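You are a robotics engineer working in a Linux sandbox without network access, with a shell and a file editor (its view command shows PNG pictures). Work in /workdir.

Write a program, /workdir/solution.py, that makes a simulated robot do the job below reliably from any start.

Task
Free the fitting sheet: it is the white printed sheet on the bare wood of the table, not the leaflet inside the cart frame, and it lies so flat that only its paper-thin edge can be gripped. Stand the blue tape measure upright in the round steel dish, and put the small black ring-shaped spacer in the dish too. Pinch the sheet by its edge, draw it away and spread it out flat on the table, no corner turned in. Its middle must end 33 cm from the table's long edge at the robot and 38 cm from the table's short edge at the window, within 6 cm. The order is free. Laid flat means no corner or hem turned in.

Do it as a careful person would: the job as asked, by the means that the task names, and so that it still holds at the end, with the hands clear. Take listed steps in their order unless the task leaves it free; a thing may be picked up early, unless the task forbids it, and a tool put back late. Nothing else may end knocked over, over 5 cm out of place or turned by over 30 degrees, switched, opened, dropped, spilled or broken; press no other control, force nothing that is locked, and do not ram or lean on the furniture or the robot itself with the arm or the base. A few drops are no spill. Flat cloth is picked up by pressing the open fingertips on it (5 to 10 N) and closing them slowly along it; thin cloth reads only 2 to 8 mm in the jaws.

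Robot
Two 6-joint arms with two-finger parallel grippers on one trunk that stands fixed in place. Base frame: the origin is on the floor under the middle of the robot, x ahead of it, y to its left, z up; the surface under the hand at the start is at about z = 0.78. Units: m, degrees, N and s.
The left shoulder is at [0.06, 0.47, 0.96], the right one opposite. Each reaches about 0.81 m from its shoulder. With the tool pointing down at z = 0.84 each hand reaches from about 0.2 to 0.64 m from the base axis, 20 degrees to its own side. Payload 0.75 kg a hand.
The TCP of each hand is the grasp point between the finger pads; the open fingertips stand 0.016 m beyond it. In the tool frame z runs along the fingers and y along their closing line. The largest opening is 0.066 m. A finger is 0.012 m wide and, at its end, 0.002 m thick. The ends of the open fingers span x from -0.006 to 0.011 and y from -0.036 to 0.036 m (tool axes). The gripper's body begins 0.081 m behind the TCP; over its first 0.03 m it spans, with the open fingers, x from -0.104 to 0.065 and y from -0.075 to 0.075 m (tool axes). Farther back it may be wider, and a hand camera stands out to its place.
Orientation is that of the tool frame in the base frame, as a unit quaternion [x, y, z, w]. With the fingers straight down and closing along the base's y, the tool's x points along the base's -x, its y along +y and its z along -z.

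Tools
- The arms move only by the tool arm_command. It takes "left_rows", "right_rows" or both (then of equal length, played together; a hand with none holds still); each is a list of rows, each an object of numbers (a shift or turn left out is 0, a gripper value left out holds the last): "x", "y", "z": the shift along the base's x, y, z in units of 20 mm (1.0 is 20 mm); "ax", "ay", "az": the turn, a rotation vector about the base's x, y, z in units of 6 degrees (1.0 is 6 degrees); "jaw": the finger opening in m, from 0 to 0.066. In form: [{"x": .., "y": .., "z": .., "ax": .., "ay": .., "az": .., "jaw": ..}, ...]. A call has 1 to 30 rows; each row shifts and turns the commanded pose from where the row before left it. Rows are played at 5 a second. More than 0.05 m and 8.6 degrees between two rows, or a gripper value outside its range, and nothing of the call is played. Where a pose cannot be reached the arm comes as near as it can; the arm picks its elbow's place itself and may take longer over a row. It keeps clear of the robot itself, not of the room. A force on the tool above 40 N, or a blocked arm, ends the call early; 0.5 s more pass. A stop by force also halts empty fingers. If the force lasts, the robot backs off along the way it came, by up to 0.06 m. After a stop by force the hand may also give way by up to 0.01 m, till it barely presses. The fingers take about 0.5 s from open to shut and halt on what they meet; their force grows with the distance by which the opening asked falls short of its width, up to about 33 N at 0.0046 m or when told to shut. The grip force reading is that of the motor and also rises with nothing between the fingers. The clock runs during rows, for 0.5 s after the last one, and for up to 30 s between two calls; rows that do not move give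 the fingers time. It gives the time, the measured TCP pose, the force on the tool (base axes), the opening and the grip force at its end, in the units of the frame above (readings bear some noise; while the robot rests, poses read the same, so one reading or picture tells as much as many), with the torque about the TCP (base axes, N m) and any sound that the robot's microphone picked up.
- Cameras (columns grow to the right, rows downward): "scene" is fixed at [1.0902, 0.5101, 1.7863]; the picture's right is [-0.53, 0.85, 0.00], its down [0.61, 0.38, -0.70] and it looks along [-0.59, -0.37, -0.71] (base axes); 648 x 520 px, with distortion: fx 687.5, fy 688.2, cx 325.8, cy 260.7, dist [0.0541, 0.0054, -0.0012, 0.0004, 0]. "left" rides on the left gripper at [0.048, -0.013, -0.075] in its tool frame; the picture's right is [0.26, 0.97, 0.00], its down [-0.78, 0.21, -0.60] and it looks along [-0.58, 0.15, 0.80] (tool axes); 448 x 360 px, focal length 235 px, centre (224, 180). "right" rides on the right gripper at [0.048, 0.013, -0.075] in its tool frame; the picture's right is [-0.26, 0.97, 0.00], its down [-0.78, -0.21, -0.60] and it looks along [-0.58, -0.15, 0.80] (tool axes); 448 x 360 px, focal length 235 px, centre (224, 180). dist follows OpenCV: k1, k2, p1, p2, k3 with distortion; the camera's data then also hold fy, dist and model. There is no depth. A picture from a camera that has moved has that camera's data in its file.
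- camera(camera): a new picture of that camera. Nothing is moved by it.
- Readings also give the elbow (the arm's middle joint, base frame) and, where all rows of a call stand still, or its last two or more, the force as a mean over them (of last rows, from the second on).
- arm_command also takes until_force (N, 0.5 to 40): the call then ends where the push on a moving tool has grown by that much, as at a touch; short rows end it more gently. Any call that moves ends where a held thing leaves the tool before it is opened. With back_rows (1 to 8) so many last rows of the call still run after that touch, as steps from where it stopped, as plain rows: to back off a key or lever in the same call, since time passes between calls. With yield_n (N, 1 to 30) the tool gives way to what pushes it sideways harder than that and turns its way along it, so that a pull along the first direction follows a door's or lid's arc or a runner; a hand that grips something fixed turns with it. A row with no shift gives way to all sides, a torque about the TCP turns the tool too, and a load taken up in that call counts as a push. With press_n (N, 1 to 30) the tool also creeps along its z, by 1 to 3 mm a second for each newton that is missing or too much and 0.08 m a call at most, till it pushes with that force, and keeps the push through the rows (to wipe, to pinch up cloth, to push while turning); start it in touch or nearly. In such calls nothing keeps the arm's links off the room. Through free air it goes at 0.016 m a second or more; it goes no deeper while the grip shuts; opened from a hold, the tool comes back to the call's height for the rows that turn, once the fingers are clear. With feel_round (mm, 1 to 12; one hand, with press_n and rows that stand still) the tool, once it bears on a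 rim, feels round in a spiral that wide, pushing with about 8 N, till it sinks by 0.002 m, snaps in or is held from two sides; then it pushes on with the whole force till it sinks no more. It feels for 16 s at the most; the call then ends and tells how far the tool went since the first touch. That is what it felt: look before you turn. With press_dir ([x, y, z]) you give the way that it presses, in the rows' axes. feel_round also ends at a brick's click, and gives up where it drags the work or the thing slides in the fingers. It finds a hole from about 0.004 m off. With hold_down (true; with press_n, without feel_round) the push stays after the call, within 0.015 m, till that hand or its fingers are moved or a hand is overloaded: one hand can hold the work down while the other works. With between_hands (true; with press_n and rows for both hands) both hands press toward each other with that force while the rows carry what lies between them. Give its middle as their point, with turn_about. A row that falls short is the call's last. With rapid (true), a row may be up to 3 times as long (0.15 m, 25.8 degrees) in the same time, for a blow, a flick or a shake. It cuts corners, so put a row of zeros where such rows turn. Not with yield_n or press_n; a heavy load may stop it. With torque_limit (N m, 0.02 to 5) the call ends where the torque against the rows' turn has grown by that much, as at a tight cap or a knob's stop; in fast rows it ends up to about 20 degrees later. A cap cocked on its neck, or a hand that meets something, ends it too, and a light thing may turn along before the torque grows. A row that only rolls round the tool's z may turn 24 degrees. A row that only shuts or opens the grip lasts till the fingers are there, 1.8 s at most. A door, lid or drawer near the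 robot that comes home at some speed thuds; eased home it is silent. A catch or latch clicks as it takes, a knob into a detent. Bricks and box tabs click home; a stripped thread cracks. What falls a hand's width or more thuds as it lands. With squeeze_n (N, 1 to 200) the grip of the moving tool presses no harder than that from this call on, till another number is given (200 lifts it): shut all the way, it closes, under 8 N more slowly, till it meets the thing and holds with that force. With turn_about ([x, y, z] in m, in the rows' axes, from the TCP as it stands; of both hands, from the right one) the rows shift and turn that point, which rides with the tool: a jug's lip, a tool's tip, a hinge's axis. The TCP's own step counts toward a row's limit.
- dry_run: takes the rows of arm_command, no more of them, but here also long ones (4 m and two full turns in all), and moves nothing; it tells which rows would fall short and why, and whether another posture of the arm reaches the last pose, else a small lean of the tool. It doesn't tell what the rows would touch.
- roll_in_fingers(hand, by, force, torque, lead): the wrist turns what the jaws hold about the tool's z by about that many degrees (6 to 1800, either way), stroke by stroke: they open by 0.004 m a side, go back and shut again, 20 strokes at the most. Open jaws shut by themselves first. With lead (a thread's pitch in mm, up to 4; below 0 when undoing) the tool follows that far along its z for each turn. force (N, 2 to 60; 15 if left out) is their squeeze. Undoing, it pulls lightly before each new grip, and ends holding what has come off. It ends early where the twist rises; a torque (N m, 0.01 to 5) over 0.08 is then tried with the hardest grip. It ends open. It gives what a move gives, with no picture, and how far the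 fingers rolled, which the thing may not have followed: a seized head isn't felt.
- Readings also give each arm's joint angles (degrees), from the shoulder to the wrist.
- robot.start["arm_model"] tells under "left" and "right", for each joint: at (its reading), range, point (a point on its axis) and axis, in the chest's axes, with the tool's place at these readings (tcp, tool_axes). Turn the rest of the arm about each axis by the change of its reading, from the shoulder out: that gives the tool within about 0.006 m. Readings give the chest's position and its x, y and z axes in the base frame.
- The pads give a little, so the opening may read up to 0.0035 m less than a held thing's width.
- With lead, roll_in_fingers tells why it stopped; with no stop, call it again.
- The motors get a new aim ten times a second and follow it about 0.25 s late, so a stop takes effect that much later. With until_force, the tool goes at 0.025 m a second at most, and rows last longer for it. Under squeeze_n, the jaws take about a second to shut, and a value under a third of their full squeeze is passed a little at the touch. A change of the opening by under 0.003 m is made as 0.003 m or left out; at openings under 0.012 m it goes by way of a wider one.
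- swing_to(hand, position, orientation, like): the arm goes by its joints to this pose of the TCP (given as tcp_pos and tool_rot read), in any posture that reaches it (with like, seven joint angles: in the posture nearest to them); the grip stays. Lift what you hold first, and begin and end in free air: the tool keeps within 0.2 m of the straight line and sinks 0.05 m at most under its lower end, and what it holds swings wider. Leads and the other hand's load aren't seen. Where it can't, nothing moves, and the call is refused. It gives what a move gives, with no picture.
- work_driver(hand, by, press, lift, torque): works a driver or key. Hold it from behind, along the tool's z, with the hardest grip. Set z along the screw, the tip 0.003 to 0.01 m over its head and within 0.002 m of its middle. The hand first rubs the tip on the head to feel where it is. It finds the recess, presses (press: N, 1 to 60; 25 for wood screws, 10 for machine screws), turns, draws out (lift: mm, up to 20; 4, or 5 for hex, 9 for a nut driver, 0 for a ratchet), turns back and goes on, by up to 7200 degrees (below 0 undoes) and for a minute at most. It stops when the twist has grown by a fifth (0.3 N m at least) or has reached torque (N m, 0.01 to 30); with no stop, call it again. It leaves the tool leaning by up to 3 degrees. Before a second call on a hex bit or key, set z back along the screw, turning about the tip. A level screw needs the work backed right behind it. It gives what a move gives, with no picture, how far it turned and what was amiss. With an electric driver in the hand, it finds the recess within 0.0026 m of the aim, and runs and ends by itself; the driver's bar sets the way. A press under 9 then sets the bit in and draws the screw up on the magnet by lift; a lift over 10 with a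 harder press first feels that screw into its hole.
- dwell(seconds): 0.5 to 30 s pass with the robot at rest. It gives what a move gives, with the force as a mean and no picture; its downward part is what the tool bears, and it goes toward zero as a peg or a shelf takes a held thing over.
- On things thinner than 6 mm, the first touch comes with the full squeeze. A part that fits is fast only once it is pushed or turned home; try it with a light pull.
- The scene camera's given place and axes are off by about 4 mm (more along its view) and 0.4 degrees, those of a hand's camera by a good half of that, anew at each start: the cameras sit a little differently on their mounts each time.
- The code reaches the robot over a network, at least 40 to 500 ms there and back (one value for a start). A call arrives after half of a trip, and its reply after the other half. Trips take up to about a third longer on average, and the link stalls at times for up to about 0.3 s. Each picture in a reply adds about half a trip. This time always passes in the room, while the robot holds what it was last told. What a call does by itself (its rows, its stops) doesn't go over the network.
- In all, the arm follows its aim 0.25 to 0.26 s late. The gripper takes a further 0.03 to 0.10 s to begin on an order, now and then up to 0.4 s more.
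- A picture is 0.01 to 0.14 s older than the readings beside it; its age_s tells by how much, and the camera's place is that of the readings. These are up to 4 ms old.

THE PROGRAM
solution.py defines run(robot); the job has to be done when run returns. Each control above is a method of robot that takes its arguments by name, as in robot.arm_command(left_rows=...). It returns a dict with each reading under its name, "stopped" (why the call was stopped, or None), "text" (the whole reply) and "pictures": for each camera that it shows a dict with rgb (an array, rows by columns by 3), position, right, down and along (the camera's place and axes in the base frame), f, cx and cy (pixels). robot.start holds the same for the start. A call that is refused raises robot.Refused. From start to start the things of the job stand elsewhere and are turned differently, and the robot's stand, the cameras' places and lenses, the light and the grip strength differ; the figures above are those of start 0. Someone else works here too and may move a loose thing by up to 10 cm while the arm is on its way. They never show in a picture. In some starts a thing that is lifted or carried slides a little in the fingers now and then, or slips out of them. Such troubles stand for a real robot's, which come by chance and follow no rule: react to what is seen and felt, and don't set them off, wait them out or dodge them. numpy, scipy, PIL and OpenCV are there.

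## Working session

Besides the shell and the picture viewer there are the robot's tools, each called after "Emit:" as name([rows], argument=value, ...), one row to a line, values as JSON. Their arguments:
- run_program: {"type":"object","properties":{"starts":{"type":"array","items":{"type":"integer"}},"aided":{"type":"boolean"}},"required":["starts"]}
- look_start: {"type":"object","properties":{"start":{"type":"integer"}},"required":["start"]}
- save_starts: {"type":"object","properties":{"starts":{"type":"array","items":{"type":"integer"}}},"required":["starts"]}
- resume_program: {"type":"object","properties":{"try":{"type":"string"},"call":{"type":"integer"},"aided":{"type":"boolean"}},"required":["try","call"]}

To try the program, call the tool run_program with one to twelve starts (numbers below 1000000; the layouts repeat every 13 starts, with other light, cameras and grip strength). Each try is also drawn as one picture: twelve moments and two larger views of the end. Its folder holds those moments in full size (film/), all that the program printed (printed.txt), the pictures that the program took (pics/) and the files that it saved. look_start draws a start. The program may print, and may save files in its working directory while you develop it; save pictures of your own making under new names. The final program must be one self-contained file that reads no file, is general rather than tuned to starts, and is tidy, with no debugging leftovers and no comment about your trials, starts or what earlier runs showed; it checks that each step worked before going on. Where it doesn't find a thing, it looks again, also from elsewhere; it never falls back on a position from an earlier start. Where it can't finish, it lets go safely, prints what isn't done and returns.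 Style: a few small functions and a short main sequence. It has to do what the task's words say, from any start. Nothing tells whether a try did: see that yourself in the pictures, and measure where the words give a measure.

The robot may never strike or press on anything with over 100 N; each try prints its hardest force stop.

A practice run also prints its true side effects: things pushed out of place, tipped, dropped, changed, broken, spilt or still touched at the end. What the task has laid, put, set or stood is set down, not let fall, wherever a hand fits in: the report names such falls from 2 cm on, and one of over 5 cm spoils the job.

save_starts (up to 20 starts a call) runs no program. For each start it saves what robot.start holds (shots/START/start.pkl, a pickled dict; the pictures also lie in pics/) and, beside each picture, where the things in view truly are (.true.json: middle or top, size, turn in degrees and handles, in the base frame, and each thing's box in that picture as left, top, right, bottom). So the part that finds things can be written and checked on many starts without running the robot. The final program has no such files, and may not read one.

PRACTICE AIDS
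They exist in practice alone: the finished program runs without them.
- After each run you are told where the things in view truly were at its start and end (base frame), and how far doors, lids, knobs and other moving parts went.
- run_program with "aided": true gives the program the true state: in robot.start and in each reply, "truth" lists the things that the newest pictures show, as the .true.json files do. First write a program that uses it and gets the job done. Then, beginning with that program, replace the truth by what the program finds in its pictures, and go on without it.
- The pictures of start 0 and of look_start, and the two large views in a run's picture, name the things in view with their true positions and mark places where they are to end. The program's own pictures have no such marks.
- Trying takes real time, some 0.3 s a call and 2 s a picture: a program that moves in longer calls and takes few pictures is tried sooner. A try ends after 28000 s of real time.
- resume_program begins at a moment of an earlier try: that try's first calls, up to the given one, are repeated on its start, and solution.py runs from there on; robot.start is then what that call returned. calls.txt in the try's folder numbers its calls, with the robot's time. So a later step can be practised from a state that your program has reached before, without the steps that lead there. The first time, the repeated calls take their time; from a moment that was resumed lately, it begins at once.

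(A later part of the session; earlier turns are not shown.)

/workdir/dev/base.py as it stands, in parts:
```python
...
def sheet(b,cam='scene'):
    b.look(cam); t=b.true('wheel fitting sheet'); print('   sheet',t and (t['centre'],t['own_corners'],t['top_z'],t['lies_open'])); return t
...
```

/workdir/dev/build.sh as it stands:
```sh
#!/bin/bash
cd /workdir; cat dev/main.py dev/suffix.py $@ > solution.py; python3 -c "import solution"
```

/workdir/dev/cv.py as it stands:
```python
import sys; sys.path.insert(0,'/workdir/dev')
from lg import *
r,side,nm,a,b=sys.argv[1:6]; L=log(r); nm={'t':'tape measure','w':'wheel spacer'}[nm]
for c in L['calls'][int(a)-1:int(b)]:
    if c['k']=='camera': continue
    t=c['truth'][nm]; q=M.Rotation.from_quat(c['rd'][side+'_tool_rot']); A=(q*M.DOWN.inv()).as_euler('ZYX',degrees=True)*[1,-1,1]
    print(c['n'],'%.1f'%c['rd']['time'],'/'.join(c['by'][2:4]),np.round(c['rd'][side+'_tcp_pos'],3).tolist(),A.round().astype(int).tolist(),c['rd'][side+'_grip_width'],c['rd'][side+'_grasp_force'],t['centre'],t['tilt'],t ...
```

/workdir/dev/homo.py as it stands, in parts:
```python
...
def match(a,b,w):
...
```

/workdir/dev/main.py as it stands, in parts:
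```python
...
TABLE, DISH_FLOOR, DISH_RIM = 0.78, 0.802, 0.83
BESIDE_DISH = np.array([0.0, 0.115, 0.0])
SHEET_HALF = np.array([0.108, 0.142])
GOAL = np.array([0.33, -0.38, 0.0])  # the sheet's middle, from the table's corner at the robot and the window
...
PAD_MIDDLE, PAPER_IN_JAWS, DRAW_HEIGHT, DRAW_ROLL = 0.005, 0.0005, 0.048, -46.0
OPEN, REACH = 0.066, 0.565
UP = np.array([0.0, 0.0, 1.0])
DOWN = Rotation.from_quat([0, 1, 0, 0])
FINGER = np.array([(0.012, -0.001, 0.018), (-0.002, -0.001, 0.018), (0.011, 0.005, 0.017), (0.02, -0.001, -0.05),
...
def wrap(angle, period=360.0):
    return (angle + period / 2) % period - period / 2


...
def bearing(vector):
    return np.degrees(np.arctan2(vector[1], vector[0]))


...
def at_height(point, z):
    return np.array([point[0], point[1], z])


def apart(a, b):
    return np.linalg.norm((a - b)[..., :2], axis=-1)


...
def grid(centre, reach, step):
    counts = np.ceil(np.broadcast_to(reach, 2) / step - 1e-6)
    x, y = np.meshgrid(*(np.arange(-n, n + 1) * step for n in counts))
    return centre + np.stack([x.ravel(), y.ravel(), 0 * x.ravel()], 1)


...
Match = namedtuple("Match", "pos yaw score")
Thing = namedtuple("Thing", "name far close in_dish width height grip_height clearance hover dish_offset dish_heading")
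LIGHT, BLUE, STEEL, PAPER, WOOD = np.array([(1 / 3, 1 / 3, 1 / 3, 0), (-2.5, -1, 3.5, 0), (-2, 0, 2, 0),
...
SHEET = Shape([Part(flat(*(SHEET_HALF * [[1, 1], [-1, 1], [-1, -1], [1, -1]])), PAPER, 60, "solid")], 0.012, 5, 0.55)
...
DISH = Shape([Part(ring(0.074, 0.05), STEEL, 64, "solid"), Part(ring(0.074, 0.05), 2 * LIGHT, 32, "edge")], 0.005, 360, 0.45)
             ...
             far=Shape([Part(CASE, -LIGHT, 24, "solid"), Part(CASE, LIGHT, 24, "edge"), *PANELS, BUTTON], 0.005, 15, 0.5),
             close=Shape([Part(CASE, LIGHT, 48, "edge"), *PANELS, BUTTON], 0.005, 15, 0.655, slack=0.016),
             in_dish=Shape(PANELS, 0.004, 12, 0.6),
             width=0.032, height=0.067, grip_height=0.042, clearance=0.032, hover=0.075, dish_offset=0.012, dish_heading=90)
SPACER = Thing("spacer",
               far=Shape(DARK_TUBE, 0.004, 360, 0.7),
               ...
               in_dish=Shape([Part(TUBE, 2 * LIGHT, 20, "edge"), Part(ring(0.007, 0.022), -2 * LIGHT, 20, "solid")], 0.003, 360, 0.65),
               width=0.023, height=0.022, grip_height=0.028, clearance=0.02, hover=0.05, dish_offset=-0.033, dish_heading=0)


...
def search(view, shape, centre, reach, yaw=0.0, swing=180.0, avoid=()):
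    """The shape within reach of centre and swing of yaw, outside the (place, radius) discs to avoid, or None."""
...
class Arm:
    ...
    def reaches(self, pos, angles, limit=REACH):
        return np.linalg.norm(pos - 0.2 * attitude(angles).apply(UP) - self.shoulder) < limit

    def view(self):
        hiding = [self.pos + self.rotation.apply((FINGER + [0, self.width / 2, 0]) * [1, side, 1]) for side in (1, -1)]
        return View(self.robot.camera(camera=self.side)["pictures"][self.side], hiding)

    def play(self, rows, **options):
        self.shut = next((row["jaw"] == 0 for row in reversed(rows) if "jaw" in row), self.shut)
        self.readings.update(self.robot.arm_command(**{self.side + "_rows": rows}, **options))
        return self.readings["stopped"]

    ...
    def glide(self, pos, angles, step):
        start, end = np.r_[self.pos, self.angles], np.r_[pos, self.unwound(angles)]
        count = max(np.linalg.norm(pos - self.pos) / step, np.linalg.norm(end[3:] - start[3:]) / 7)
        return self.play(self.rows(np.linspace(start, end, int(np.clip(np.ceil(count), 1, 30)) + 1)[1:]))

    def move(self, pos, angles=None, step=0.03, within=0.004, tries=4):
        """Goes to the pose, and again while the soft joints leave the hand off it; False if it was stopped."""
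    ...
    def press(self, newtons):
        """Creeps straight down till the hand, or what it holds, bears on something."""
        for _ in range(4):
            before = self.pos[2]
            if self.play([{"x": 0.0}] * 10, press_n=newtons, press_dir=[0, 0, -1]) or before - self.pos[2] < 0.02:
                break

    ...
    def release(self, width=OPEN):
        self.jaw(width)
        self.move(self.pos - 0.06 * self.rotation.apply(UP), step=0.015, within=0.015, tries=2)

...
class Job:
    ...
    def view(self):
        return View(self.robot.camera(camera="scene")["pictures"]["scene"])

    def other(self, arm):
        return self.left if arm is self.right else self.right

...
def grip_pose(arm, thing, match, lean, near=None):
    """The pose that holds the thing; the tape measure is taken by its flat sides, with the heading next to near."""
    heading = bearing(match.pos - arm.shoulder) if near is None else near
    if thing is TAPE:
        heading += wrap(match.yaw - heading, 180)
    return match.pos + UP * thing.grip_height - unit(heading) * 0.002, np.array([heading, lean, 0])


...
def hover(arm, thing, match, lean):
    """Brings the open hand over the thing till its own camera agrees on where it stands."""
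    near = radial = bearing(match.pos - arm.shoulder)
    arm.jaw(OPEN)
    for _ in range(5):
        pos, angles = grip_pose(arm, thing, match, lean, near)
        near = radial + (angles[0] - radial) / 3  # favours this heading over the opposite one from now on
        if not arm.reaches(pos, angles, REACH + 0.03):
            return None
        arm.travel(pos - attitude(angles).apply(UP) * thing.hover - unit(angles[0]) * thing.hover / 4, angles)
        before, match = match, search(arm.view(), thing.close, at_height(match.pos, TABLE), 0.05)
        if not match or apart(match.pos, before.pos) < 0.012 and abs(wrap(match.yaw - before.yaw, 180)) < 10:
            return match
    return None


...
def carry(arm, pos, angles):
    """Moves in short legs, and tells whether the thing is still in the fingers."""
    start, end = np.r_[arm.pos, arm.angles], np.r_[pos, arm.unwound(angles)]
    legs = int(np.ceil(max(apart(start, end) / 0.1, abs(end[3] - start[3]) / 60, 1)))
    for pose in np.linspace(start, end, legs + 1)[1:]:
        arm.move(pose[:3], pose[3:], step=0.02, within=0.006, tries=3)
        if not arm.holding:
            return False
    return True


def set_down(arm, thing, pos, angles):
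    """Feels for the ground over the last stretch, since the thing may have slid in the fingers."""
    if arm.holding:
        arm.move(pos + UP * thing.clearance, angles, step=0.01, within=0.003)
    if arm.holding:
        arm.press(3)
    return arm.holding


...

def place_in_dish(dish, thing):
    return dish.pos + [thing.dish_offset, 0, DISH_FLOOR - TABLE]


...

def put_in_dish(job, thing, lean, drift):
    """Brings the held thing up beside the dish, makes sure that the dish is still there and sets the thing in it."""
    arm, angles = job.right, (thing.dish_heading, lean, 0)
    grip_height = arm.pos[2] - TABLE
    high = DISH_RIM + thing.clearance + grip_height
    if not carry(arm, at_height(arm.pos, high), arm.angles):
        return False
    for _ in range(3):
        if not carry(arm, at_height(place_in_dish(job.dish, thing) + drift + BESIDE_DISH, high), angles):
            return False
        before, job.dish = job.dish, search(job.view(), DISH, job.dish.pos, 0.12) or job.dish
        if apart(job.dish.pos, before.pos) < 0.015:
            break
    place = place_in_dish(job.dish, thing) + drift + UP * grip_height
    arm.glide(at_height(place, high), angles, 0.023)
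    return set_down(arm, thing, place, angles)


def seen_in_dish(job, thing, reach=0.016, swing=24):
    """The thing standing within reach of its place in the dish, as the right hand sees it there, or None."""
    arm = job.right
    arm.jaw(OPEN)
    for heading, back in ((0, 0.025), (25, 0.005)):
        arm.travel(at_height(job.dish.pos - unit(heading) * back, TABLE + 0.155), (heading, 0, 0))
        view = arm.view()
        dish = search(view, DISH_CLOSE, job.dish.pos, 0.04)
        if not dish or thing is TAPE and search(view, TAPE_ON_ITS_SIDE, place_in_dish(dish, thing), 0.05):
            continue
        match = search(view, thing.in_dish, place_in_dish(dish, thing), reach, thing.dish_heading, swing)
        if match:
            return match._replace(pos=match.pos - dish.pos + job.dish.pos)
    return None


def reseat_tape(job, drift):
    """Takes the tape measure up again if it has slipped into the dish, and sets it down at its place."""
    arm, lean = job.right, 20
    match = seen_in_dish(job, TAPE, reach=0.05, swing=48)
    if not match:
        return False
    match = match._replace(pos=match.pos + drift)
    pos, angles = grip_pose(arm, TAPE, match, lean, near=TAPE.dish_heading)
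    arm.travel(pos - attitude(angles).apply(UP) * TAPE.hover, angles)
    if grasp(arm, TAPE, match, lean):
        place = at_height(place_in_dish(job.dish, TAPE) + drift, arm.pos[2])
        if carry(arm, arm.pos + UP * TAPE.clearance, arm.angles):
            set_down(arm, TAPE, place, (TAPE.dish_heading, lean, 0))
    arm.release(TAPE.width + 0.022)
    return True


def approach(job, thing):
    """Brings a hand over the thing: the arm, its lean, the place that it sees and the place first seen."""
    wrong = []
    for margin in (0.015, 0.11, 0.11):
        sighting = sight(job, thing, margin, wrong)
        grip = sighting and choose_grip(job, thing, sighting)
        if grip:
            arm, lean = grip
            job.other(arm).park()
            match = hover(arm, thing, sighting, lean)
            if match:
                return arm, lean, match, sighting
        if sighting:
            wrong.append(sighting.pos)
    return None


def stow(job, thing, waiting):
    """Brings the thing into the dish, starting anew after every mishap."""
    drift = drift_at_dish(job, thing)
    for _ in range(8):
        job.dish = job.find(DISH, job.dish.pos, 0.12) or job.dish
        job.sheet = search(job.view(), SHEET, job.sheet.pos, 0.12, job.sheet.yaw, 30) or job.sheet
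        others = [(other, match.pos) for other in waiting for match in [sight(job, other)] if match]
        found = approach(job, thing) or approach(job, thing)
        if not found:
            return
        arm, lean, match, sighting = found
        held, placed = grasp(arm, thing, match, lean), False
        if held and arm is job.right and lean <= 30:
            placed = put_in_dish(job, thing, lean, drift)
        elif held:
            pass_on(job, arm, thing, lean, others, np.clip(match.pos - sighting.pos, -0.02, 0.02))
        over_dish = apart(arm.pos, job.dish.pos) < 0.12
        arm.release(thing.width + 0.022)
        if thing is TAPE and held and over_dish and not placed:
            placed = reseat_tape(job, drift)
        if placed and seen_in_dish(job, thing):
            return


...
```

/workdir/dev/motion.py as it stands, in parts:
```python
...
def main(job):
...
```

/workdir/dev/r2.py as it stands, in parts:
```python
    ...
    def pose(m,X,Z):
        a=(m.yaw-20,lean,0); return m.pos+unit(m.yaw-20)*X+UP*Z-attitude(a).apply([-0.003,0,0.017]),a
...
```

```bash
cd /workdir && python3 - <<'E'
p='dev/main.py'; s=open(p).read()
def rep(a,b):
    global s
    assert s.count(a)==1,(s.count(a),a)
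    s=s.replace(a,b)
rep('''        for _ in range(4):
            before = self.pos[2]
            if self.play([{"x": 0.0}] * 10, press_n=newtons, press_dir=[0, 0, -1]) or before - self.pos[2] < 0.02:''',
'''        for _ in range(6):
            before = self.pos[2]
            if self.play([{"x": 0.0}] * 10, press_n=newtons, press_dir=[0, 0, -1]) or before - self.pos[2] < 0.003:''')
rep("BESIDE_DISH = np.array([0.0, 0.115, 0.0])\n","")
rep("0.005, 15, 0.655, slack=0.016)","0.005, 15, 0.6, slack=0.016)")
rep("OPEN, REACH = 0.066, 0.565\n","OPEN, REACH = 0.066, 0.565\nSURE = 0.655  # the least score of a close look that a grasp may follow\n")
rep('''        if not match or apart(match.pos, before.pos) < 0.012 and abs(wrap(match.yaw - before.yaw, 180)) < 10:
            return match
''','''        if not match:
            return None
        if apart(match.pos, before.pos) < 0.012 and abs(wrap(match.yaw - before.yaw, 180)) < 10:
            return match if match.score > SURE else None
''')
rep('hover dish_offset dish_heading")','hover run_up dish_offset dish_heading")')
rep("hover=0.075, dish_offset=0.012,","hover=0.075,\n             run_up=0.175, dish_offset=0.012,")
rep("hover=0.05, dish_offset=-0.033,","hover=0.05,\n               run_up=0.115, dish_offset=-0.033,")
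a=s.index("def set_down("); b=s.index("def place_in_dish(")
s=s[:a]+'''def carry_low(arm, thing, pos, angles, others):
    """Lifts the thing no higher than the others in its way demand, and carries it to above pos."""
    way = np.linspace(arm.pos, pos, 20)
    highest = max([0.01] + [other.height for other, place in others if apart(way, place).min() < 0.07])
    z = arm.pos[2] + highest + thing.clearance
    return carry(arm, at_height(arm.pos, z), arm.angles) and carry(arm, at_height(pos, z), angles)


def set_down(arm, thing, pos, angles):
    """Feels for the ground over the last stretch, since the thing may have slid in the fingers."""
    if arm.holding:
        arm.move(pos + UP * thing.clearance, angles, step=0.01, within=0.003)
    if arm.holding:
        arm.press(4)
    return arm.holding


def pass_on(job, arm, thing, lean, others):
    """Stands the held thing on a free spot of the sheet near the right arm."""
    def merit(spot):
        room = min([0.075] + [apart(spot, place) for _, place in others])
        return arm.reaches(*pose_at(spot)) + room - 0.1 * apart(spot, job.right.shoulder)

    def pose_at(spot):
        return grip_pose(arm, thing, Match(spot, bearing(spot - job.right.shoulder), 0), lean)

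    pos, angles = pose_at(max(grid(job.sheet.pos, SHEET_HALF - [0.06, 0.045], 0.01), key=merit))
    pos[2] = arm.pos[2]
    if carry_low(arm, thing, pos, angles, others):
        set_down(arm, thing, pos, angles)


'''+s[b:]
a=s.index("def put_in_dish("); b=s.index("def seen_in_dish(")
s=s[:a]+'''def put_in_dish(job, thing, lean, others, drift):
    """Brings the held thing up beside the dish, makes sure that the dish is still there and sets the thing in it."""
    def look_for_place():
        job.dish = search(job.view(), DISH, job.dish.pos, 0.12) or job.dish
        return place_in_dish(job.dish, thing) + drift + UP * grip_height

    arm, angles = job.right, (thing.dish_heading, lean, 0)
    grip_height = arm.pos[2] - TABLE
    place = look_for_place()
    beside = place + np.clip(arm.pos - place, (-0.025, 0.115, 0), (0.01, thing.run_up, 0))
    if not carry_low(arm, thing, beside, angles, others):
        return False
    place = look_for_place()
    high = max(DISH_RIM + thing.clearance + grip_height, arm.pos[2])
    if not carry(arm, at_height(arm.pos, high), angles):
        return False
    arm.glide(at_height(place, high), angles, 0.025)
    return set_down(arm, thing, place, angles)


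'''+s[b:]
rep('''the arm, its lean, the place that it sees and the place first seen."""''','''the arm, its lean and the thing as that hand sees it, or None."""''')
rep("return arm, lean, match, sighting","return arm, lean, match")
rep("arm, lean, match, sighting = found","arm, lean, match = found")
rep("        job.sheet = search(job.view(), SHEET, job.sheet.pos, 0.12, job.sheet.yaw, 30) or job.sheet\n        others","        others")
rep("put_in_dish(job, thing, lean, drift)\n","put_in_dish(job, thing, lean, others, drift)\n")
rep("others, np.clip(match.pos - sighting.pos, -0.02, 0.02))","others)")
rep("        arm.press(3)\n        arm.release()","        arm.press(4)\n        arm.release()")
open(p,'w').write(s)
E
dev/build.sh
```

```text
(no output)
```

Emit:
run_program(starts=[114,2011,2008,116,113,2012,2013,2019], aided=true)

```text
start 114: the program ran to its end; ended at 364 s after 258 calls; force stops 0; side effects: none; picture: runs/084_start114/film.png
truly, at the start (base frame, m): tape measure middle [0.307, 0.281, 0.814], turned 45.0 degrees; parts dish top [0.38, -0.09, 0.802], turned 90.0 degrees; wheel spacer middle [0.513, 0.054, 0.791], turned 73.0 degrees; wheel fitting sheet middle [0.415, 0.185, 0.78], its own corners [[0.533, 0.051, 0.78], [0.513, 0.334, 0.78], [0.297, 0.319, 0.78], [0.317, 0.036, 0.78]], 100% lying open; assembly table right end top [0.61, 0.19, 0.78], turned 90.0 degrees; steel parts dish middle [0.38, -0.09, 0.809], turned 90.0 degrees; lock nut middle [0.513, -0.168, 0.849], turned 90.0 degrees; tow handle middle [0.762, 0.45, 0.793], turned 90.0 degrees
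truly, at the end (base frame, m): tape measure middle [0.398, -0.083, 0.836], turned 92.0 degrees; wheel spacer middle [0.349, -0.083, 0.813], turned -3.0 degrees; wheel fitting sheet middle [0.58, 0.194, 0.78], its own corners [[0.7, 0.062, 0.78], [0.675, 0.345, 0.78], [0.46, 0.326, 0.78], [0.485, 0.043, 0.78]], 100% lying open; assembly table right end top [0.61, 0.19, 0.78], turned 90.0 degrees; steel parts dish middle [0.38, -0.09, 0.809], turned 90.0 degrees; lock nut middle [0.513, -0.168, 0.849], turned 90.0 degrees
dri+ hov+ gra+ set+ pas hov+ gra+ set+ put+ see+ sto dri+ hov+ gra+ set+ pas hov+ gra+ set+ put+ see+ sto see+ see+ sur+ sli sur+ bri+ sco+ pin+ dra lie+ stops 0

start 2011: the program ran to its end; ended at 256 s after 209 calls; force stops 0; side effects: none; picture: runs/084_start2011/film.png
truly, at the start (base frame, m): tape measure middle [0.349, 0.247, 0.814], turned -165.0 degrees; parts dish top [0.38, -0.14, 0.802], turned 90.0 degrees; wheel spacer middle [0.364, 0.129, 0.791], turned -128.0 degrees; wheel fitting sheet middle [0.415, 0.135, 0.78], its own corners [[0.533, 0.001, 0.78], [0.513, 0.284, 0.78], [0.297, 0.269, 0.78], [0.317, -0.014, 0.78]], 100% lying open; assembly table right end top [0.61, 0.14, 0.78], turned 90.0 degrees; steel parts dish middle [0.38, -0.14, 0.809], turned 90.0 degrees; lock nut middle [0.513, -0.218, 0.849], turned 90.0 degrees; tow handle middle [0.762, 0.4, 0.793], turned 90.0 degrees
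truly, at the end (base frame, m): tape measure middle [0.398, -0.138, 0.836], turned 88.0 degrees; wheel spacer middle [0.347, -0.135, 0.813], turned 165.0 degrees; wheel fitting sheet middle [0.58, 0.148, 0.78], its own corners [[0.697, 0.012, 0.78], [0.68, 0.296, 0.78], [0.464, 0.283, 0.78], [0.481, 0.0, 0.78]], 100% lying open; assembly table right end top [0.61, 0.14, 0.78], turned 90.0 degrees; steel parts dish middle [0.38, -0.14, 0.809], turned 90.0 degrees; lock nut middle [0.513, -0.218, 0.849], turned 90.0 degrees
dri+ hov+ gra+ set+ put+ see+ sto dri+ hov+ gra+ set+ pas hov+ gra+ set+ put+ see+ sto see+ see+ sur+ sli sur+ bri+ sco+ pin+ dra lie+ stops 0

start 2008: the program ran to its end; ended at 254 s after 212 calls; force stops 0; side effects: none; picture: runs/084_start2008/film.png
truly, at the start (base frame, m): tape measure middle [0.367, 0.173, 0.814], turned 39.0 degrees; parts dish top [0.38, -0.14, 0.802], turned 90.0 degrees; wheel spacer middle [0.377, 0.079, 0.791], turned 33.0 degrees; wheel fitting sheet middle [0.415, 0.135, 0.78], its own corners [[0.533, 0.001, 0.78], [0.513, 0.284, 0.78], [0.297, 0.269, 0.78], [0.317, -0.014, 0.78]], 100% lying open; assembly table right end top [0.61, 0.14, 0.78], turned 90.0 degrees; steel parts dish middle [0.38, -0.14, 0.809], turned 90.0 degrees; lock nut middle [0.512, -0.218, 0.849], turned 90.0 degrees; tow handle middle [0.763, 0.4, 0.793], turned 90.0 degrees
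truly, at the end (base frame, m): tape measure middle [0.386, -0.133, 0.836], turned -89.0 degrees; parts dish top [0.373, -0.142, 0.802], turned 91.0 degrees; wheel spacer middle [0.33, -0.141, 0.813], turned -24.0 degrees; wheel fitting sheet middle [0.578, 0.146, 0.78], its own corners [[0.689, 0.007, 0.78], [0.682, 0.291, 0.78], [0.466, 0.285, 0.78], [0.474, 0.001, 0.78]], 100% lying open; assembly table right end top [0.61, 0.14, 0.78], turned 90.0 degrees; steel parts dish middle [0.373, -0.142, 0.809], turned 91.0 degrees; lock nut middle [0.512, -0.218, 0.849], turned 90.0 degrees
dri+ hov+ gra+ set+ put+ see+ sto dri+ hov+ gra+ set+ pas hov+ gra+ set+ put+ see+ sto see+ see+ sur+ sli sur+ bri+ sco+ pin+ dra lie+ stops 0

start 116: the program ran to its end; ended at 346 s after 308 calls; force stops 0; side effects: none; picture: runs/084_start116/film.png
truly, at the start (base frame, m): tape measure middle [0.423, 0.082, 0.814], turned -57.0 degrees; parts dish top [0.38, -0.14, 0.802], turned 90.0 degrees; wheel spacer middle [0.459, 0.16, 0.791], turned 158.0 degrees; wheel fitting sheet middle [0.415, 0.135, 0.78], its own corners [[0.533, 0.001, 0.78], [0.513, 0.284, 0.78], [0.297, 0.269, 0.78], [0.317, -0.014, 0.78]], 100% lying open; assembly table right end top [0.61, 0.14, 0.78], turned 90.0 degrees; steel parts dish middle [0.38, -0.14, 0.809], turned 90.0 degrees; lock nut middle [0.512, -0.218, 0.849], turned 90.0 degrees
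truly, at the end (base frame, m): tape measure middle [0.39, -0.131, 0.836], turned -87.0 degrees; parts dish top [0.38, -0.14, 0.802], turned 90.0 degrees; wheel spacer middle [0.345, -0.135, 0.813], turned 71.0 degrees; wheel fitting sheet middle [0.577, 0.159, 0.781], its own corners [[0.696, 0.026, 0.78], [0.674, 0.309, 0.781], [0.459, 0.291, 0.787], [0.481, 0.009, 0.78]], 100% lying open; assembly table right end top [0.61, 0.14, 0.78], turned 90.0 degrees; steel parts dish middle [0.38, -0.14, 0.809], turned 90.0 degrees; lock nut middle [0.512, -0.218, 0.849], turned 90.0 degrees
dri+ hov+ gra+ pas hov+ gra+ set+ put+ see+ sto dri+ hov+ gra+ set+ pas hov+ gra+ set+ put+ see+ sto see+ see+ sur+ sli sur+ bri+ sco+ pin+ dra sur+ sli sur+ bri+ sco+ pin+ dra lie+ stops 1

start 113: the program ran to its end; ended at 312 s after 232 calls; force stops 0; side effects: none; picture: runs/084_start113/film.png
truly, at the start (base frame, m): tape measure middle [0.349, 0.246, 0.814], turned -165.0 degrees; parts dish top [0.38, -0.14, 0.802], turned 90.0 degrees; wheel spacer middle [0.364, 0.129, 0.791], turned -128.0 degrees; wheel fitting sheet middle [0.415, 0.135, 0.78], its own corners [[0.533, 0.001, 0.78], [0.513, 0.284, 0.78], [0.297, 0.269, 0.78], [0.317, -0.014, 0.78]], 100% lying open; assembly table right end top [0.61, 0.14, 0.78], turned 90.0 degrees; steel parts dish middle [0.38, -0.14, 0.809], turned 90.0 degrees; lock nut middle [0.512, -0.218, 0.849], turned 90.0 degrees; tow handle middle [0.763, 0.4, 0.793], turned 90.0 degrees; rubber mallet middle [0.9, 0.245, 0.809], turned -177.0 degrees
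truly, at the end (base frame, m): tape measure middle [0.393, -0.138, 0.836], turned 87.0 degrees; parts dish top [0.38, -0.14, 0.802], turned 90.0 degrees; wheel spacer middle [0.348, -0.132, 0.813], turned -174.0 degrees; wheel fitting sheet middle [0.579, 0.149, 0.78], its own corners [[0.693, 0.012, 0.78], [0.68, 0.296, 0.78], [0.464, 0.286, 0.78], [0.477, 0.003, 0.78]], 100% lying open; assembly table right end top [0.61, 0.14, 0.78], turned 90.0 degrees; steel parts dish middle [0.38, -0.14, 0.809], turned 90.0 degrees; lock nut middle [0.512, -0.218, 0.849], turned 90.0 degrees
dri+ hov+ gra+ set+ pas hov+ gra+ set+ put+ see+ sto dri+ hov+ gra+ set+ pas hov+ gra+ set+ put+ see+ sto see+ see+ sur+ sli sur+ bri+ sco+ pin+ dra lie+ stops 0

start 2012: the program ran to its end; ended at 397 s after 281 calls; force stops 1, the hardest at 43 N; side effects: parts dish was pushed out of place; picture: runs/084_start2012/film.png
truly, at the start (base frame, m): tape measure middle [0.307, 0.281, 0.814], turned 45.0 degrees; parts dish top [0.38, -0.09, 0.802], turned 90.0 degrees; wheel spacer middle [0.513, 0.054, 0.791], turned 73.0 degrees; wheel fitting sheet middle [0.415, 0.185, 0.78], its own corners [[0.533, 0.051, 0.78], [0.513, 0.334, 0.78], [0.297, 0.319, 0.78], [0.317, 0.036, 0.78]], 100% lying open; assembly table right end top [0.61, 0.19, 0.78], turned 90.0 degrees; steel parts dish middle [0.38, -0.09, 0.809], turned 90.0 degrees; lock nut middle [0.512, -0.168, 0.849], turned 90.0 degrees; tow handle middle [0.763, 0.45, 0.793], turned 90.0 degrees; lock nut middle [0.333, -0.492, 0.849], turned 90.0 degrees; rubber mallet middle [0.9, 0.295, 0.809], turned -177.0 degrees; instruction leaflet middle [0.566, -0.418, 0.797], its own corners [[0.63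, -0.584, 0.79], [0.707, -0.311, 0.788], [0.501, -0.253, 0.806], [0.424, -0.526, 0.801]], 100% lying open
truly, at the end (base frame, m): tape measure middle [0.399, -0.09, 0.822], turned 92.0 degrees; parts dish top [0.38, -0.201, 0.802], turned 79.0 degrees; wheel spacer middle [0.348, -0.191, 0.813], turned -30.0 degrees; wheel fitting sheet middle [0.414, 0.185, 0.78], its own corners [[0.532, 0.05, 0.78], [0.513, 0.334, 0.78], [0.297, 0.32, 0.78], [0.316, 0.036, 0.78]], 100% lying open; assembly table right end top [0.61, 0.19, 0.78], turned 90.0 degrees; steel parts dish middle [0.38, -0.201, 0.809], turned 79.0 degrees; lock nut middle [0.333, -0.492, 0.849], turned 90.0 degrees; lock nut middle [0.512, -0.168, 0.849], turned 90.0 degrees
Not done: the tape measure is not seen standing in the dish.
Not done: the sheet is not seen flat at its place.
dri+ hov+ gra+ set+ pas hov+ gra+ set+ put+ see+ sto dri+ hov+ gra+ set+ pas hov+ gra+ set+ put+ see hov hov hov hov hov hov sto see+ see stops 1

start 2013: the program ran to its end; ended at 270 s after 223 calls; force stops 0; side effects: none; picture: runs/084_start2013/film.png
truly, at the start (base frame, m): tape measure middle [0.435, 0.221, 0.814], turned 177.0 degrees; parts dish top [0.38, -0.14, 0.802], turned 90.0 degrees; wheel spacer middle [0.332, 0.072, 0.791], turned 63.0 degrees; wheel fitting sheet middle [0.415, 0.135, 0.78], its own corners [[0.533, 0.001, 0.78], [0.513, 0.284, 0.78], [0.297, 0.269, 0.78], [0.317, -0.014, 0.78]], 100% lying open; assembly table right end top [0.61, 0.14, 0.78], turned 90.0 degrees; steel parts dish middle [0.38, -0.14, 0.809], turned 90.0 degrees; lock nut middle [0.512, -0.218, 0.849], turned 90.0 degrees; tow handle middle [0.763, 0.4, 0.793], turned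 90.0 degrees; rubber mallet middle [0.9, 0.245, 0.809], turned -177.0 degrees
truly, at the end (base frame, m): tape measure middle [0.399, -0.135, 0.836], turned 92.0 degrees; wheel fitting sheet middle [0.587, 0.154, 0.78], its own corners [[0.703, 0.018, 0.78], [0.687, 0.302, 0.78], [0.471, 0.29, 0.78], [0.487, 0.006, 0.78]], 100% lying open; assembly table right end top [0.61, 0.14, 0.78], turned 90.0 degrees; steel parts dish middle [0.38, -0.14, 0.809], turned 90.0 degrees; lock nut middle [0.512, -0.218, 0.849], turned 90.0 degrees
dri+ hov+ gra+ set+ put+ see+ sto dri+ hov+ gra+ set+ pas hov+ gra+ set+ put+ see+ sto see+ see+ sur+ sli sur+ bri+ sco+ pin+ dra lie+ stops 0

start 2019: the program ran to its end; ended at 315 s after 248 calls; force stops 0; side effects: none; picture: runs/084_start2019/film.png
truly, at the start (base frame, m): tape measure middle [0.485, 0.204, 0.814], turned 78.0 degrees; parts dish top [0.38, -0.09, 0.802], turned 90.0 degrees; wheel spacer middle [0.473, 0.061, 0.791], turned 145.0 degrees; wheel fitting sheet middle [0.415, 0.185, 0.78], its own corners [[0.533, 0.051, 0.78], [0.513, 0.334, 0.78], [0.297, 0.319, 0.78], [0.317, 0.036, 0.78]], 100% lying open; assembly table right end top [0.61, 0.19, 0.78], turned 90.0 degrees; steel parts dish middle [0.38, -0.09, 0.809], turned 90.0 degrees; lock nut middle [0.512, -0.168, 0.849], turned 90.0 degrees; tow handle middle [0.763, 0.45, 0.793], turned 90.0 degrees
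truly, at the end (base frame, m): tape measure middle [0.401, -0.075, 0.836], turned 91.0 degrees; wheel spacer middle [0.35, -0.088, 0.813], turned 88.0 degrees; wheel fitting sheet middle [0.582, 0.21, 0.78], its own corners [[0.697, 0.074, 0.78], [0.683, 0.357, 0.78], [0.467, 0.346, 0.78], [0.482, 0.062, 0.78]], 100% lying open; assembly table right end top [0.61, 0.19, 0.78], turned 90.0 degrees; steel parts dish middle [0.38, -0.09, 0.809], turned 90.0 degrees; lock nut middle [0.333, -0.492, 0.849], turned 90.0 degrees; lock nut middle [0.512, -0.168, 0.849], turned 90.0 degrees
dri+ hov+ gra+ set+ pas hov+ gra+ set+ put+ see+ sto dri+ hov+ gra+ set+ pas hov+ gra+ set+ put+ see+ sto see+ see+ sur+ sli sur+ bri+ sco+ pin+ dra lie+ stops 0
```

```bash
cd /workdir && grep -n -B12 -A12 'STOP' runs/084_start2012/events.txt | cut -c1-210; n=$(grep '>put_in_dish tape' runs/084_start2012/events.txt | cut -d' ' -f1); python3 dev/cv.py 084_start2012 right t $n $((n+24)); sed -n '/<pinch_corner/,/<survey/p' runs/084_start116/events.txt | head -14 | cut -c1-120
```

```text
67-136 174 see 32 tape measure [0.356, 0.072] 64 0.63 
68-136 174 >hover right tape measure
69-141 182 see 33 tape measure@close [0.356, 0.086, 0.785] 63 0.78 
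70-146 187 see 34 tape measure@close [0.353, 0.085, 0.786] 64 0.8 
71-146 187 <hover True [0.335, 0.047, 0.899] 0.066
72-146 187 >grasp right tape measure
73-148 190 see 35 tape measure@close [0.352, 0.084, 0.786] 63 0.81 
74-150 192 see 36 tape measure@close [0.352, 0.084, 0.783] 61 0.82 
75-152 195 <grasp True [0.351, 0.083, 0.825] 0.0316
76-152 195 >put_in_dish tape measure
77-153 195 see 37 DISH [0.382, -0.101] 0 0.66 
78-159 202 see 38 DISH [0.377, -0.103] 0 0.58 
79:162 206 STOP stopped in row 3 (right hand): the force on the tool passed its limit at 43 N (the readings are from after the stop); the commanded pose is now the me [0.3717, 0.0682, 0.887] [-17.6, -26.6, -4.4
80-162 206 >set_down right tape measure
81-169 225 <set_down True [0.396, -0.092, 0.833] 0.0316
82-169 225 <put_in_dish True
83-172 229 >seen_in_dish tape measure
84-177 236 see 39 DISH_CLOSE [0.372, -0.13, 0.779] 0 0.29 NO
85-180 240 see 40 DISH_CLOSE [0.351, -0.077, 0.782] 0 0.29 NO
86-180 240 <seen_in_dish None
87-182 242 see 41 DISH [0.378, -0.214] 0 0.57 
88-183 242 see 42 tape measure [0.279, 0.276] -134 0.34 NO
89-186 248 see 43 tape measure [0.38, 0.324] 3 0.64 
90-186 248 >hover left tape measure
91-191 255 see 44 tape measure@close [0.357, 0.366, 0.791] -11 0.63 
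152 194.8 grasp/g [0.351, 0.083, 0.825] [61, 20, 0] 0.0316 27.4 [0.359, 0.082, 0.814] 1 64.0 [0.38, -0.09]
154 196.6 move/carry [0.35, 0.081, 0.842] [61, 18, 0] 0.0316 27.5 [0.357, 0.08, 0.83] 2 65.0 [0.38, -0.09]
155 197.8 move/carry [0.351, 0.083, 0.855] [61, 19, 0] 0.0316 27.9 [0.358, 0.082, 0.843] 1 65.0 [0.38, -0.09]
156 198.7 move/carry [0.352, 0.086, 0.873] [61, 21, 0] 0.0316 28.1 [0.36, 0.085, 0.861] 1 65.0 [0.38, -0.09]
157 200.5 move/carry [0.369, 0.085, 0.893] [90, 23, 0] 0.0316 27.8 [0.374, 0.086, 0.883] 4 94.0 [0.38, -0.09]
158 201.8 move/carry [0.373, 0.082, 0.867] [90, 20, 0] 0.0316 27.1 [0.378, 0.083, 0.857] 2 94.0 [0.38, -0.09]
160 203.4 move/carry [0.373, 0.082, 0.898] [90, 19, 1] 0.0316 28.3 [0.378, 0.082, 0.888] 2 94.0 [0.38, -0.09]
161 204.4 move/carry [0.374, 0.082, 0.907] [90, 20, 0] 0.0316 27.9 [0.379, 0.083, 0.897] 1 94.0 [0.38, -0.09]
162 205.6 put_in_dish/g [0.372, 0.068, 0.887] [90, 18, 1] 0.0316 28.7 [0.376, 0.069, 0.877] 2 94.0 [0.38, -0.09]
163 209.7 move/set_down [0.385, -0.09, 0.865] [90, 18, 2] 0.0316 27.8 [0.388, -0.088, 0.854] 3 94.0 [0.379, -0.198]
164 211.0 move/set_down [0.393, -0.096, 0.879] [90, 20, 0] 0.0316 27.8 [0.395, -0.094, 0.868] 2 93.0 [0.38, -0.2]
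165 213.7 set_down/g [0.395, -0.093, 0.871] [91, 22, -2] 0.0316 27.9 [0.398, -0.092, 0.86] 4 93.0 [0.38, -0.2]
166 216.5 set_down/g [0.395, -0.093, 0.857] [91, 22, -2] 0.0316 27.5 [0.398, -0.091, 0.846] 4 93.0 [0.38, -0.2]
167 219.2 set_down/g [0.394, -0.094, 0.837] [91, 22, -2] 0.0316 27.5 [0.398, -0.092, 0.827] 4 93.0 [0.38, -0.201]
168 222.0 set_down/g [0.395, -0.092, 0.833] [91, 22, -2] 0.0316 27.5 [0.399, -0.091, 0.822] 1 92.0 [0.38, -0.201]
169 224.8 set_down/g [0.396, -0.092, 0.833] [91, 22, -2] 0.0316 27.8 [0.399, -0.091, 0.822] 1 92.0 [0.38, -0.201]
170 226.5 release/stow [0.395, -0.092, 0.833] [91, 22, -2] 0.0537 0.0 [0.399, -0.09, 0.822] 1 92.0 [0.38, -0.201]
171 228.3 move/release [0.392, -0.116, 0.87] [91, 21, -1] 0.0537 0.2 [0.399, -0.09, 0.822] 1 92.0 [0.38, -0.201]
172 229.4 move/release [0.393, -0.116, 0.888] [91, 22, -2] 0.0537 0.0 [0.399, -0.09, 0.822] 1 92.0 [0.38, -0.201]
173 230.8 seen_in_dish/g [0.393, -0.116, 0.889] [91, 23, -2] 0.0656 0.1 [0.399, -0.09, 0.822] 1 92.0 [0.38, -0.201]
174 232.0 move/rise [0.392, -0.117, 0.924] [90, 22, -2] 0.0656 0.0 [0.399, -0.09, 0.822] 1 92.0 [0.38, -0.201]
175 235.5 move/cross [0.353, -0.103, 0.955] [1, 1, -3] 0.0656 0.1 [0.399, -0.09, 0.822] 1 92.0 [0.38, -0.201]
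176 236.5 move/travel [0.353, -0.1, 0.938] [-1, 0, 0] 0.0656 0.1 [0.399, -0.09, 0.822] 1 92.0 [0.38, -0.201]
218 237 <pinch_corner True [0.251, 0.255, 0.83] 0.0017
218 237 >draw_sheet
219 237 see 59 SHEET [0.354, 0.148] 6 0.74 
222 239 see 60 SHEET [0.364, 0.144] -1 0.72 
224 241 see 61 SHEET [0.394, 0.138] -9 0.71 
226 243 see 62 SHEET [0.441, 0.145] -15 0.77 
228 245 see 63 SHEET [0.494, 0.146] -16 0.78 
229 247 <draw_sheet None
235 258 see 64 SHEET [0.546, 0.149] -19 0.86 
235 258 >bring_to_edge
235 258 >survey
236 258 see 65 SHEET [0.546, 0.149] -19 0.86 
240 265 see 66 SHEET_CORNER [0.505, 0.314] -19 0.7 
240 265 see 66 TABLE_CORNER [0.274, 0.525] 2 0.81 
```

```bash
cd /workdir && python3 - <<'E'
p='dev/main.py'; s=open(p).read()
def rep(a,b):
    global s
    assert s.count(a)==1,(s.count(a),a)
    s=s.replace(a,b)
rep('hover run_up dish_offset dish_heading")','hover dish_offset dish_heading")')
rep("hover=0.075,\n             run_up=0.175, dish_offset=0.012,","hover=0.075, dish_offset=0.012,")
rep("hover=0.05,\n               run_up=0.115, dish_offset=-0.033,","hover=0.05, dish_offset=-0.033,")
a=s.index("def put_in_dish("); b=s.index("def seen_in_dish(")
s=s[:a]+'''def put_in_dish(job, thing, lean, others, drift):
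    """Brings the held thing up beside the dish, makes sure that the dish is still there and sets the thing in it."""
    def look_for_place():
        job.dish = search(job.view(), DISH, job.dish.pos, 0.12) or job.dish
        return place_in_dish(job.dish, thing) + drift + UP * grip_height

    arm, angles = job.right, (thing.dish_heading, lean, 0)
    grip_height = arm.pos[2] - TABLE
    high = DISH_RIM + thing.clearance + grip_height
    spots = at_height(look_for_place(), high) + np.outer([0.175, 0.155, 0.135, 0.115], [0, 1, 0])
    beside = next((spot for spot in spots if arm.reaches(spot, angles, REACH + 0.005)), spots[-1])
    if not carry_low(arm, thing, beside, angles, others):
        return False
    for _ in range(4):
        place = look_for_place()
        if not carry(arm, at_height(arm.pos, high), angles):
            return False
        if not arm.glide(at_height(place, high), angles, 0.022) and apart(arm.pos, place) < 0.018:
            return set_down(arm, thing, place, angles)
    return False


'''+s[b:]
rep('''    for pose in np.linspace(start, end, legs + 1)[1:]:
        arm.move(pose[:3], pose[3:], step=0.02, within=0.006, tries=3)
        if not arm.holding:
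            return False
    return True
''','''    for pose in np.linspace(start, end, legs + 1)[1:]:
        if arm.holding:
            arm.move(pose[:3], pose[3:], step=0.02, within=0.006, tries=3)
    return arm.holding
''')
rep('''        over_dish = apart(arm.pos, job.dish.pos) < 0.12
''','''        if arm.holding and not placed:
            arm.press(4)
        over_dish = apart(arm.pos, job.dish.pos) < 0.12
''')
rep("for margin in (0.015, 0.11, 0.11):","for margin in (0.015, 0.11, 0.18):")
open(p,'w').write(s)
E
sed -n '/^def carry(/,/^# The sheet/p' dev/main.py
```

```text
def carry(arm, pos, angles):
    """Moves in short legs, and tells whether the thing is still in the fingers."""
    start, end = np.r_[arm.pos, arm.angles], np.r_[pos, arm.unwound(angles)]
    legs = int(np.ceil(max(apart(start, end) / 0.1, abs(end[3] - start[3]) / 60, 1)))
    for pose in np.linspace(start, end, legs + 1)[1:]:
        if arm.holding:
            arm.move(pose[:3], pose[3:], step=0.02, within=0.006, tries=3)
    return arm.holding


def carry_low(arm, thing, pos, angles, others):
    """Lifts the thing no higher than the others in its way demand, and carries it to above pos."""
    way = np.linspace(arm.pos, pos, 20)
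    highest = max([0.01] + [other.height for other, place in others if apart(way, place).min() < 0.07])
    z = arm.pos[2] + highest + thing.clearance
    return carry(arm, at_height(arm.pos, z), arm.angles) and carry(arm, at_height(pos, z), angles)


def set_down(arm, thing, pos, angles):
    """Feels for the ground over the last stretch, since the thing may have slid in the fingers."""
    if arm.holding:
        arm.move(pos + UP * thing.clearance, angles, step=0.01, within=0.003)
    if arm.holding:
        arm.press(4)
    return arm.holding


def pass_on(job, arm, thing, lean, others):
    """Stands the held thing on a free spot of the sheet near the right arm."""
    def merit(spot):
        room = min([0.075] + [apart(spot, place) for _, place in others])
        return arm.reaches(*pose_at(spot)) + room - 0.1 * apart(spot, job.right.shoulder)

    def pose_at(spot):
        return grip_pose(arm, thing, Match(spot, bearing(spot - job.right.shoulder), 0), lean)

    pos, angles = pose_at(max(grid(job.sheet.pos, SHEET_HALF - [0.06, 0.045], 0.01), key=merit))
    pos[2] = arm.pos[2]
    if carry_low(arm, thing, pos, angles, others):
        set_down(arm, thing, pos, angles)


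def place_in_dish(dish, thing):
    return dish.pos + [thing.dish_offset, 0, DISH_FLOOR - TABLE]


def drift_at_dish(job, thing):
    """Where the right hand, turned as it will set the thing down, sees the dish, less where the fixed camera does."""
    arm, heading = job.right, thing.dish_heading
    arm.jaw(OPEN)
    arm.travel(at_height(job.dish.pos - unit(heading) * 0.06, TABLE + 0.135), (heading, 20, 0))
    close = search(arm.view(), DISH_CLOSE, job.dish.pos, 0.04)
    far = search(job.view(), DISH, job.dish.pos, 0.02)
    return at_height(close.pos - far.pos, 0) if close and far else np.zeros(3)


def put_in_dish(job, thing, lean, others, drift):
    """Brings the held thing up beside the dish, makes sure that the dish is still there and sets the thing in it."""
    def look_for_place():
        job.dish = search(job.view(), DISH, job.dish.pos, 0.12) or job.dish
        return place_in_dish(job.dish, thing) + drift + UP * grip_height

    arm, angles = job.right, (thing.dish_heading, lean, 0)
    grip_height = arm.pos[2] - TABLE
    high = DISH_RIM + thing.clearance + grip_height
    spots = at_height(look_for_place(), high) + np.outer([0.175, 0.155, 0.135, 0.115], [0, 1, 0])
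    beside = next((spot for spot in spots if arm.reaches(spot, angles, REACH + 0.005)), spots[-1])
    if not carry_low(arm, thing, beside, angles, others):
        return False
    for _ in range(4):
        place = look_for_place()
        if not carry(arm, at_height(arm.pos, high), angles):
            return False
        if not arm.glide(at_height(place, high), angles, 0.022) and apart(arm.pos, place) < 0.018:
            return set_down(arm, thing, place, angles)
    return False


def seen_in_dish(job, thing, reach=0.016, swing=24):
    """The thing standing within reach of its place in the dish, as the right hand sees it there, or None."""
    arm = job.right
    arm.jaw(OPEN)
    for heading, back in ((0, 0.025), (25, 0.005)):
        arm.travel(at_height(job.dish.pos - unit(heading) * back, TABLE + 0.155), (heading, 0, 0))
        view = arm.view()
        dish = search(view, DISH_CLOSE, job.dish.pos, 0.04)
        if not dish or thing is TAPE and search(view, TAPE_ON_ITS_SIDE, place_in_dish(dish, thing), 0.05):
            continue
        match = search(view, thing.in_dish, place_in_dish(dish, thing), reach, thing.dish_heading, swing)
        if match:
            return match._replace(pos=match.pos - dish.pos + job.dish.pos)
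    return None


def reseat_tape(job, drift):
    """Takes the tape measure up again if it has slipped into the dish, and sets it down at its place."""
    arm, lean = job.right, 20
    match = seen_in_dish(job, TAPE, reach=0.05, swing=48)
    if not match:
        return False
    match = match._replace(pos=match.pos + drift)
    pos, angles = grip_pose(arm, TAPE, match, lean, near=TAPE.dish_heading)
    arm.travel(pos - attitude(angles).apply(UP) * TAPE.hover, angles)
    if grasp(arm, TAPE, match, lean):
        place = at_height(place_in_dish(job.dish, TAPE) + drift, arm.pos[2])
        if carry(arm, arm.pos + UP * TAPE.clearance, arm.angles):
            set_down(arm, TAPE, place, (TAPE.dish_heading, lean, 0))
    arm.release(TAPE.width + 0.022)
    return True


def approach(job, thing):
    """Brings a hand over the thing: the arm, its lean and the thing as that hand sees it, or None."""
    wrong = []
    for margin in (0.015, 0.11, 0.18):
        sighting = sight(job, thing, margin, wrong)
        grip = sighting and choose_grip(job, thing, sighting)
        if grip:
            arm, lean = grip
            job.other(arm).park()
            match = hover(arm, thing, sighting, lean)
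            if match:
                return arm, lean, match
        if sighting:
            wrong.append(sighting.pos)
    return None


def stow(job, thing, waiting):
    """Brings the thing into the dish, starting anew after every mishap."""
    drift = drift_at_dish(job, thing)
    for _ in range(8):
        job.dish = job.find(DISH, job.dish.pos, 0.12) or job.dish
        others = [(other, match.pos) for other in waiting for match in [sight(job, other)] if match]
        found = approach(job, thing) or approach(job, thing)
        if not found:
            return
        arm, lean, match = found
        held, placed = grasp(arm, thing, match, lean), False
        if held and arm is job.right and lean <= 30:
            placed = put_in_dish(job, thing, lean, others, drift)
        elif held:
            pass_on(job, arm, thing, lean, others)
        if arm.holding and not placed:
            arm.press(4)
        over_dish = apart(arm.pos, job.dish.pos) < 0.12
        arm.release(thing.width + 0.022)
        if thing is TAPE and held and over_dish and not placed:
            placed = reseat_tape(job, drift)
        if placed and seen_in_dish(job, thing):
            return


# The sheet
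```

```bash
cd /workdir && python3 - <<'E'
p='dev/main.py'; s=open(p).read()
def rep(a,b):
    global s
    assert s.count(a)==1,(s.count(a),a)
    s=s.replace(a,b)
rep('''        if arm.holding and not placed:
            arm.press(4)
''','')
rep('''            return set_down(arm, thing, place, angles)
    return False
''','''            return set_down(arm, thing, place, angles)
    set_down(arm, thing, beside - UP * (high - TABLE - grip_height), angles)
    return False
''')
rep('''    set_down(arm, thing, beside - UP * (high - TABLE - grip_height), angles)
''','''    if carry(arm, beside, angles):
        set_down(arm, thing, at_height(beside, TABLE + grip_height), angles)
''')
open(p,'w').write(s)
E
dev/build.sh; cp dev/main.py dev/main_085.py
```

```text
(no output)
```

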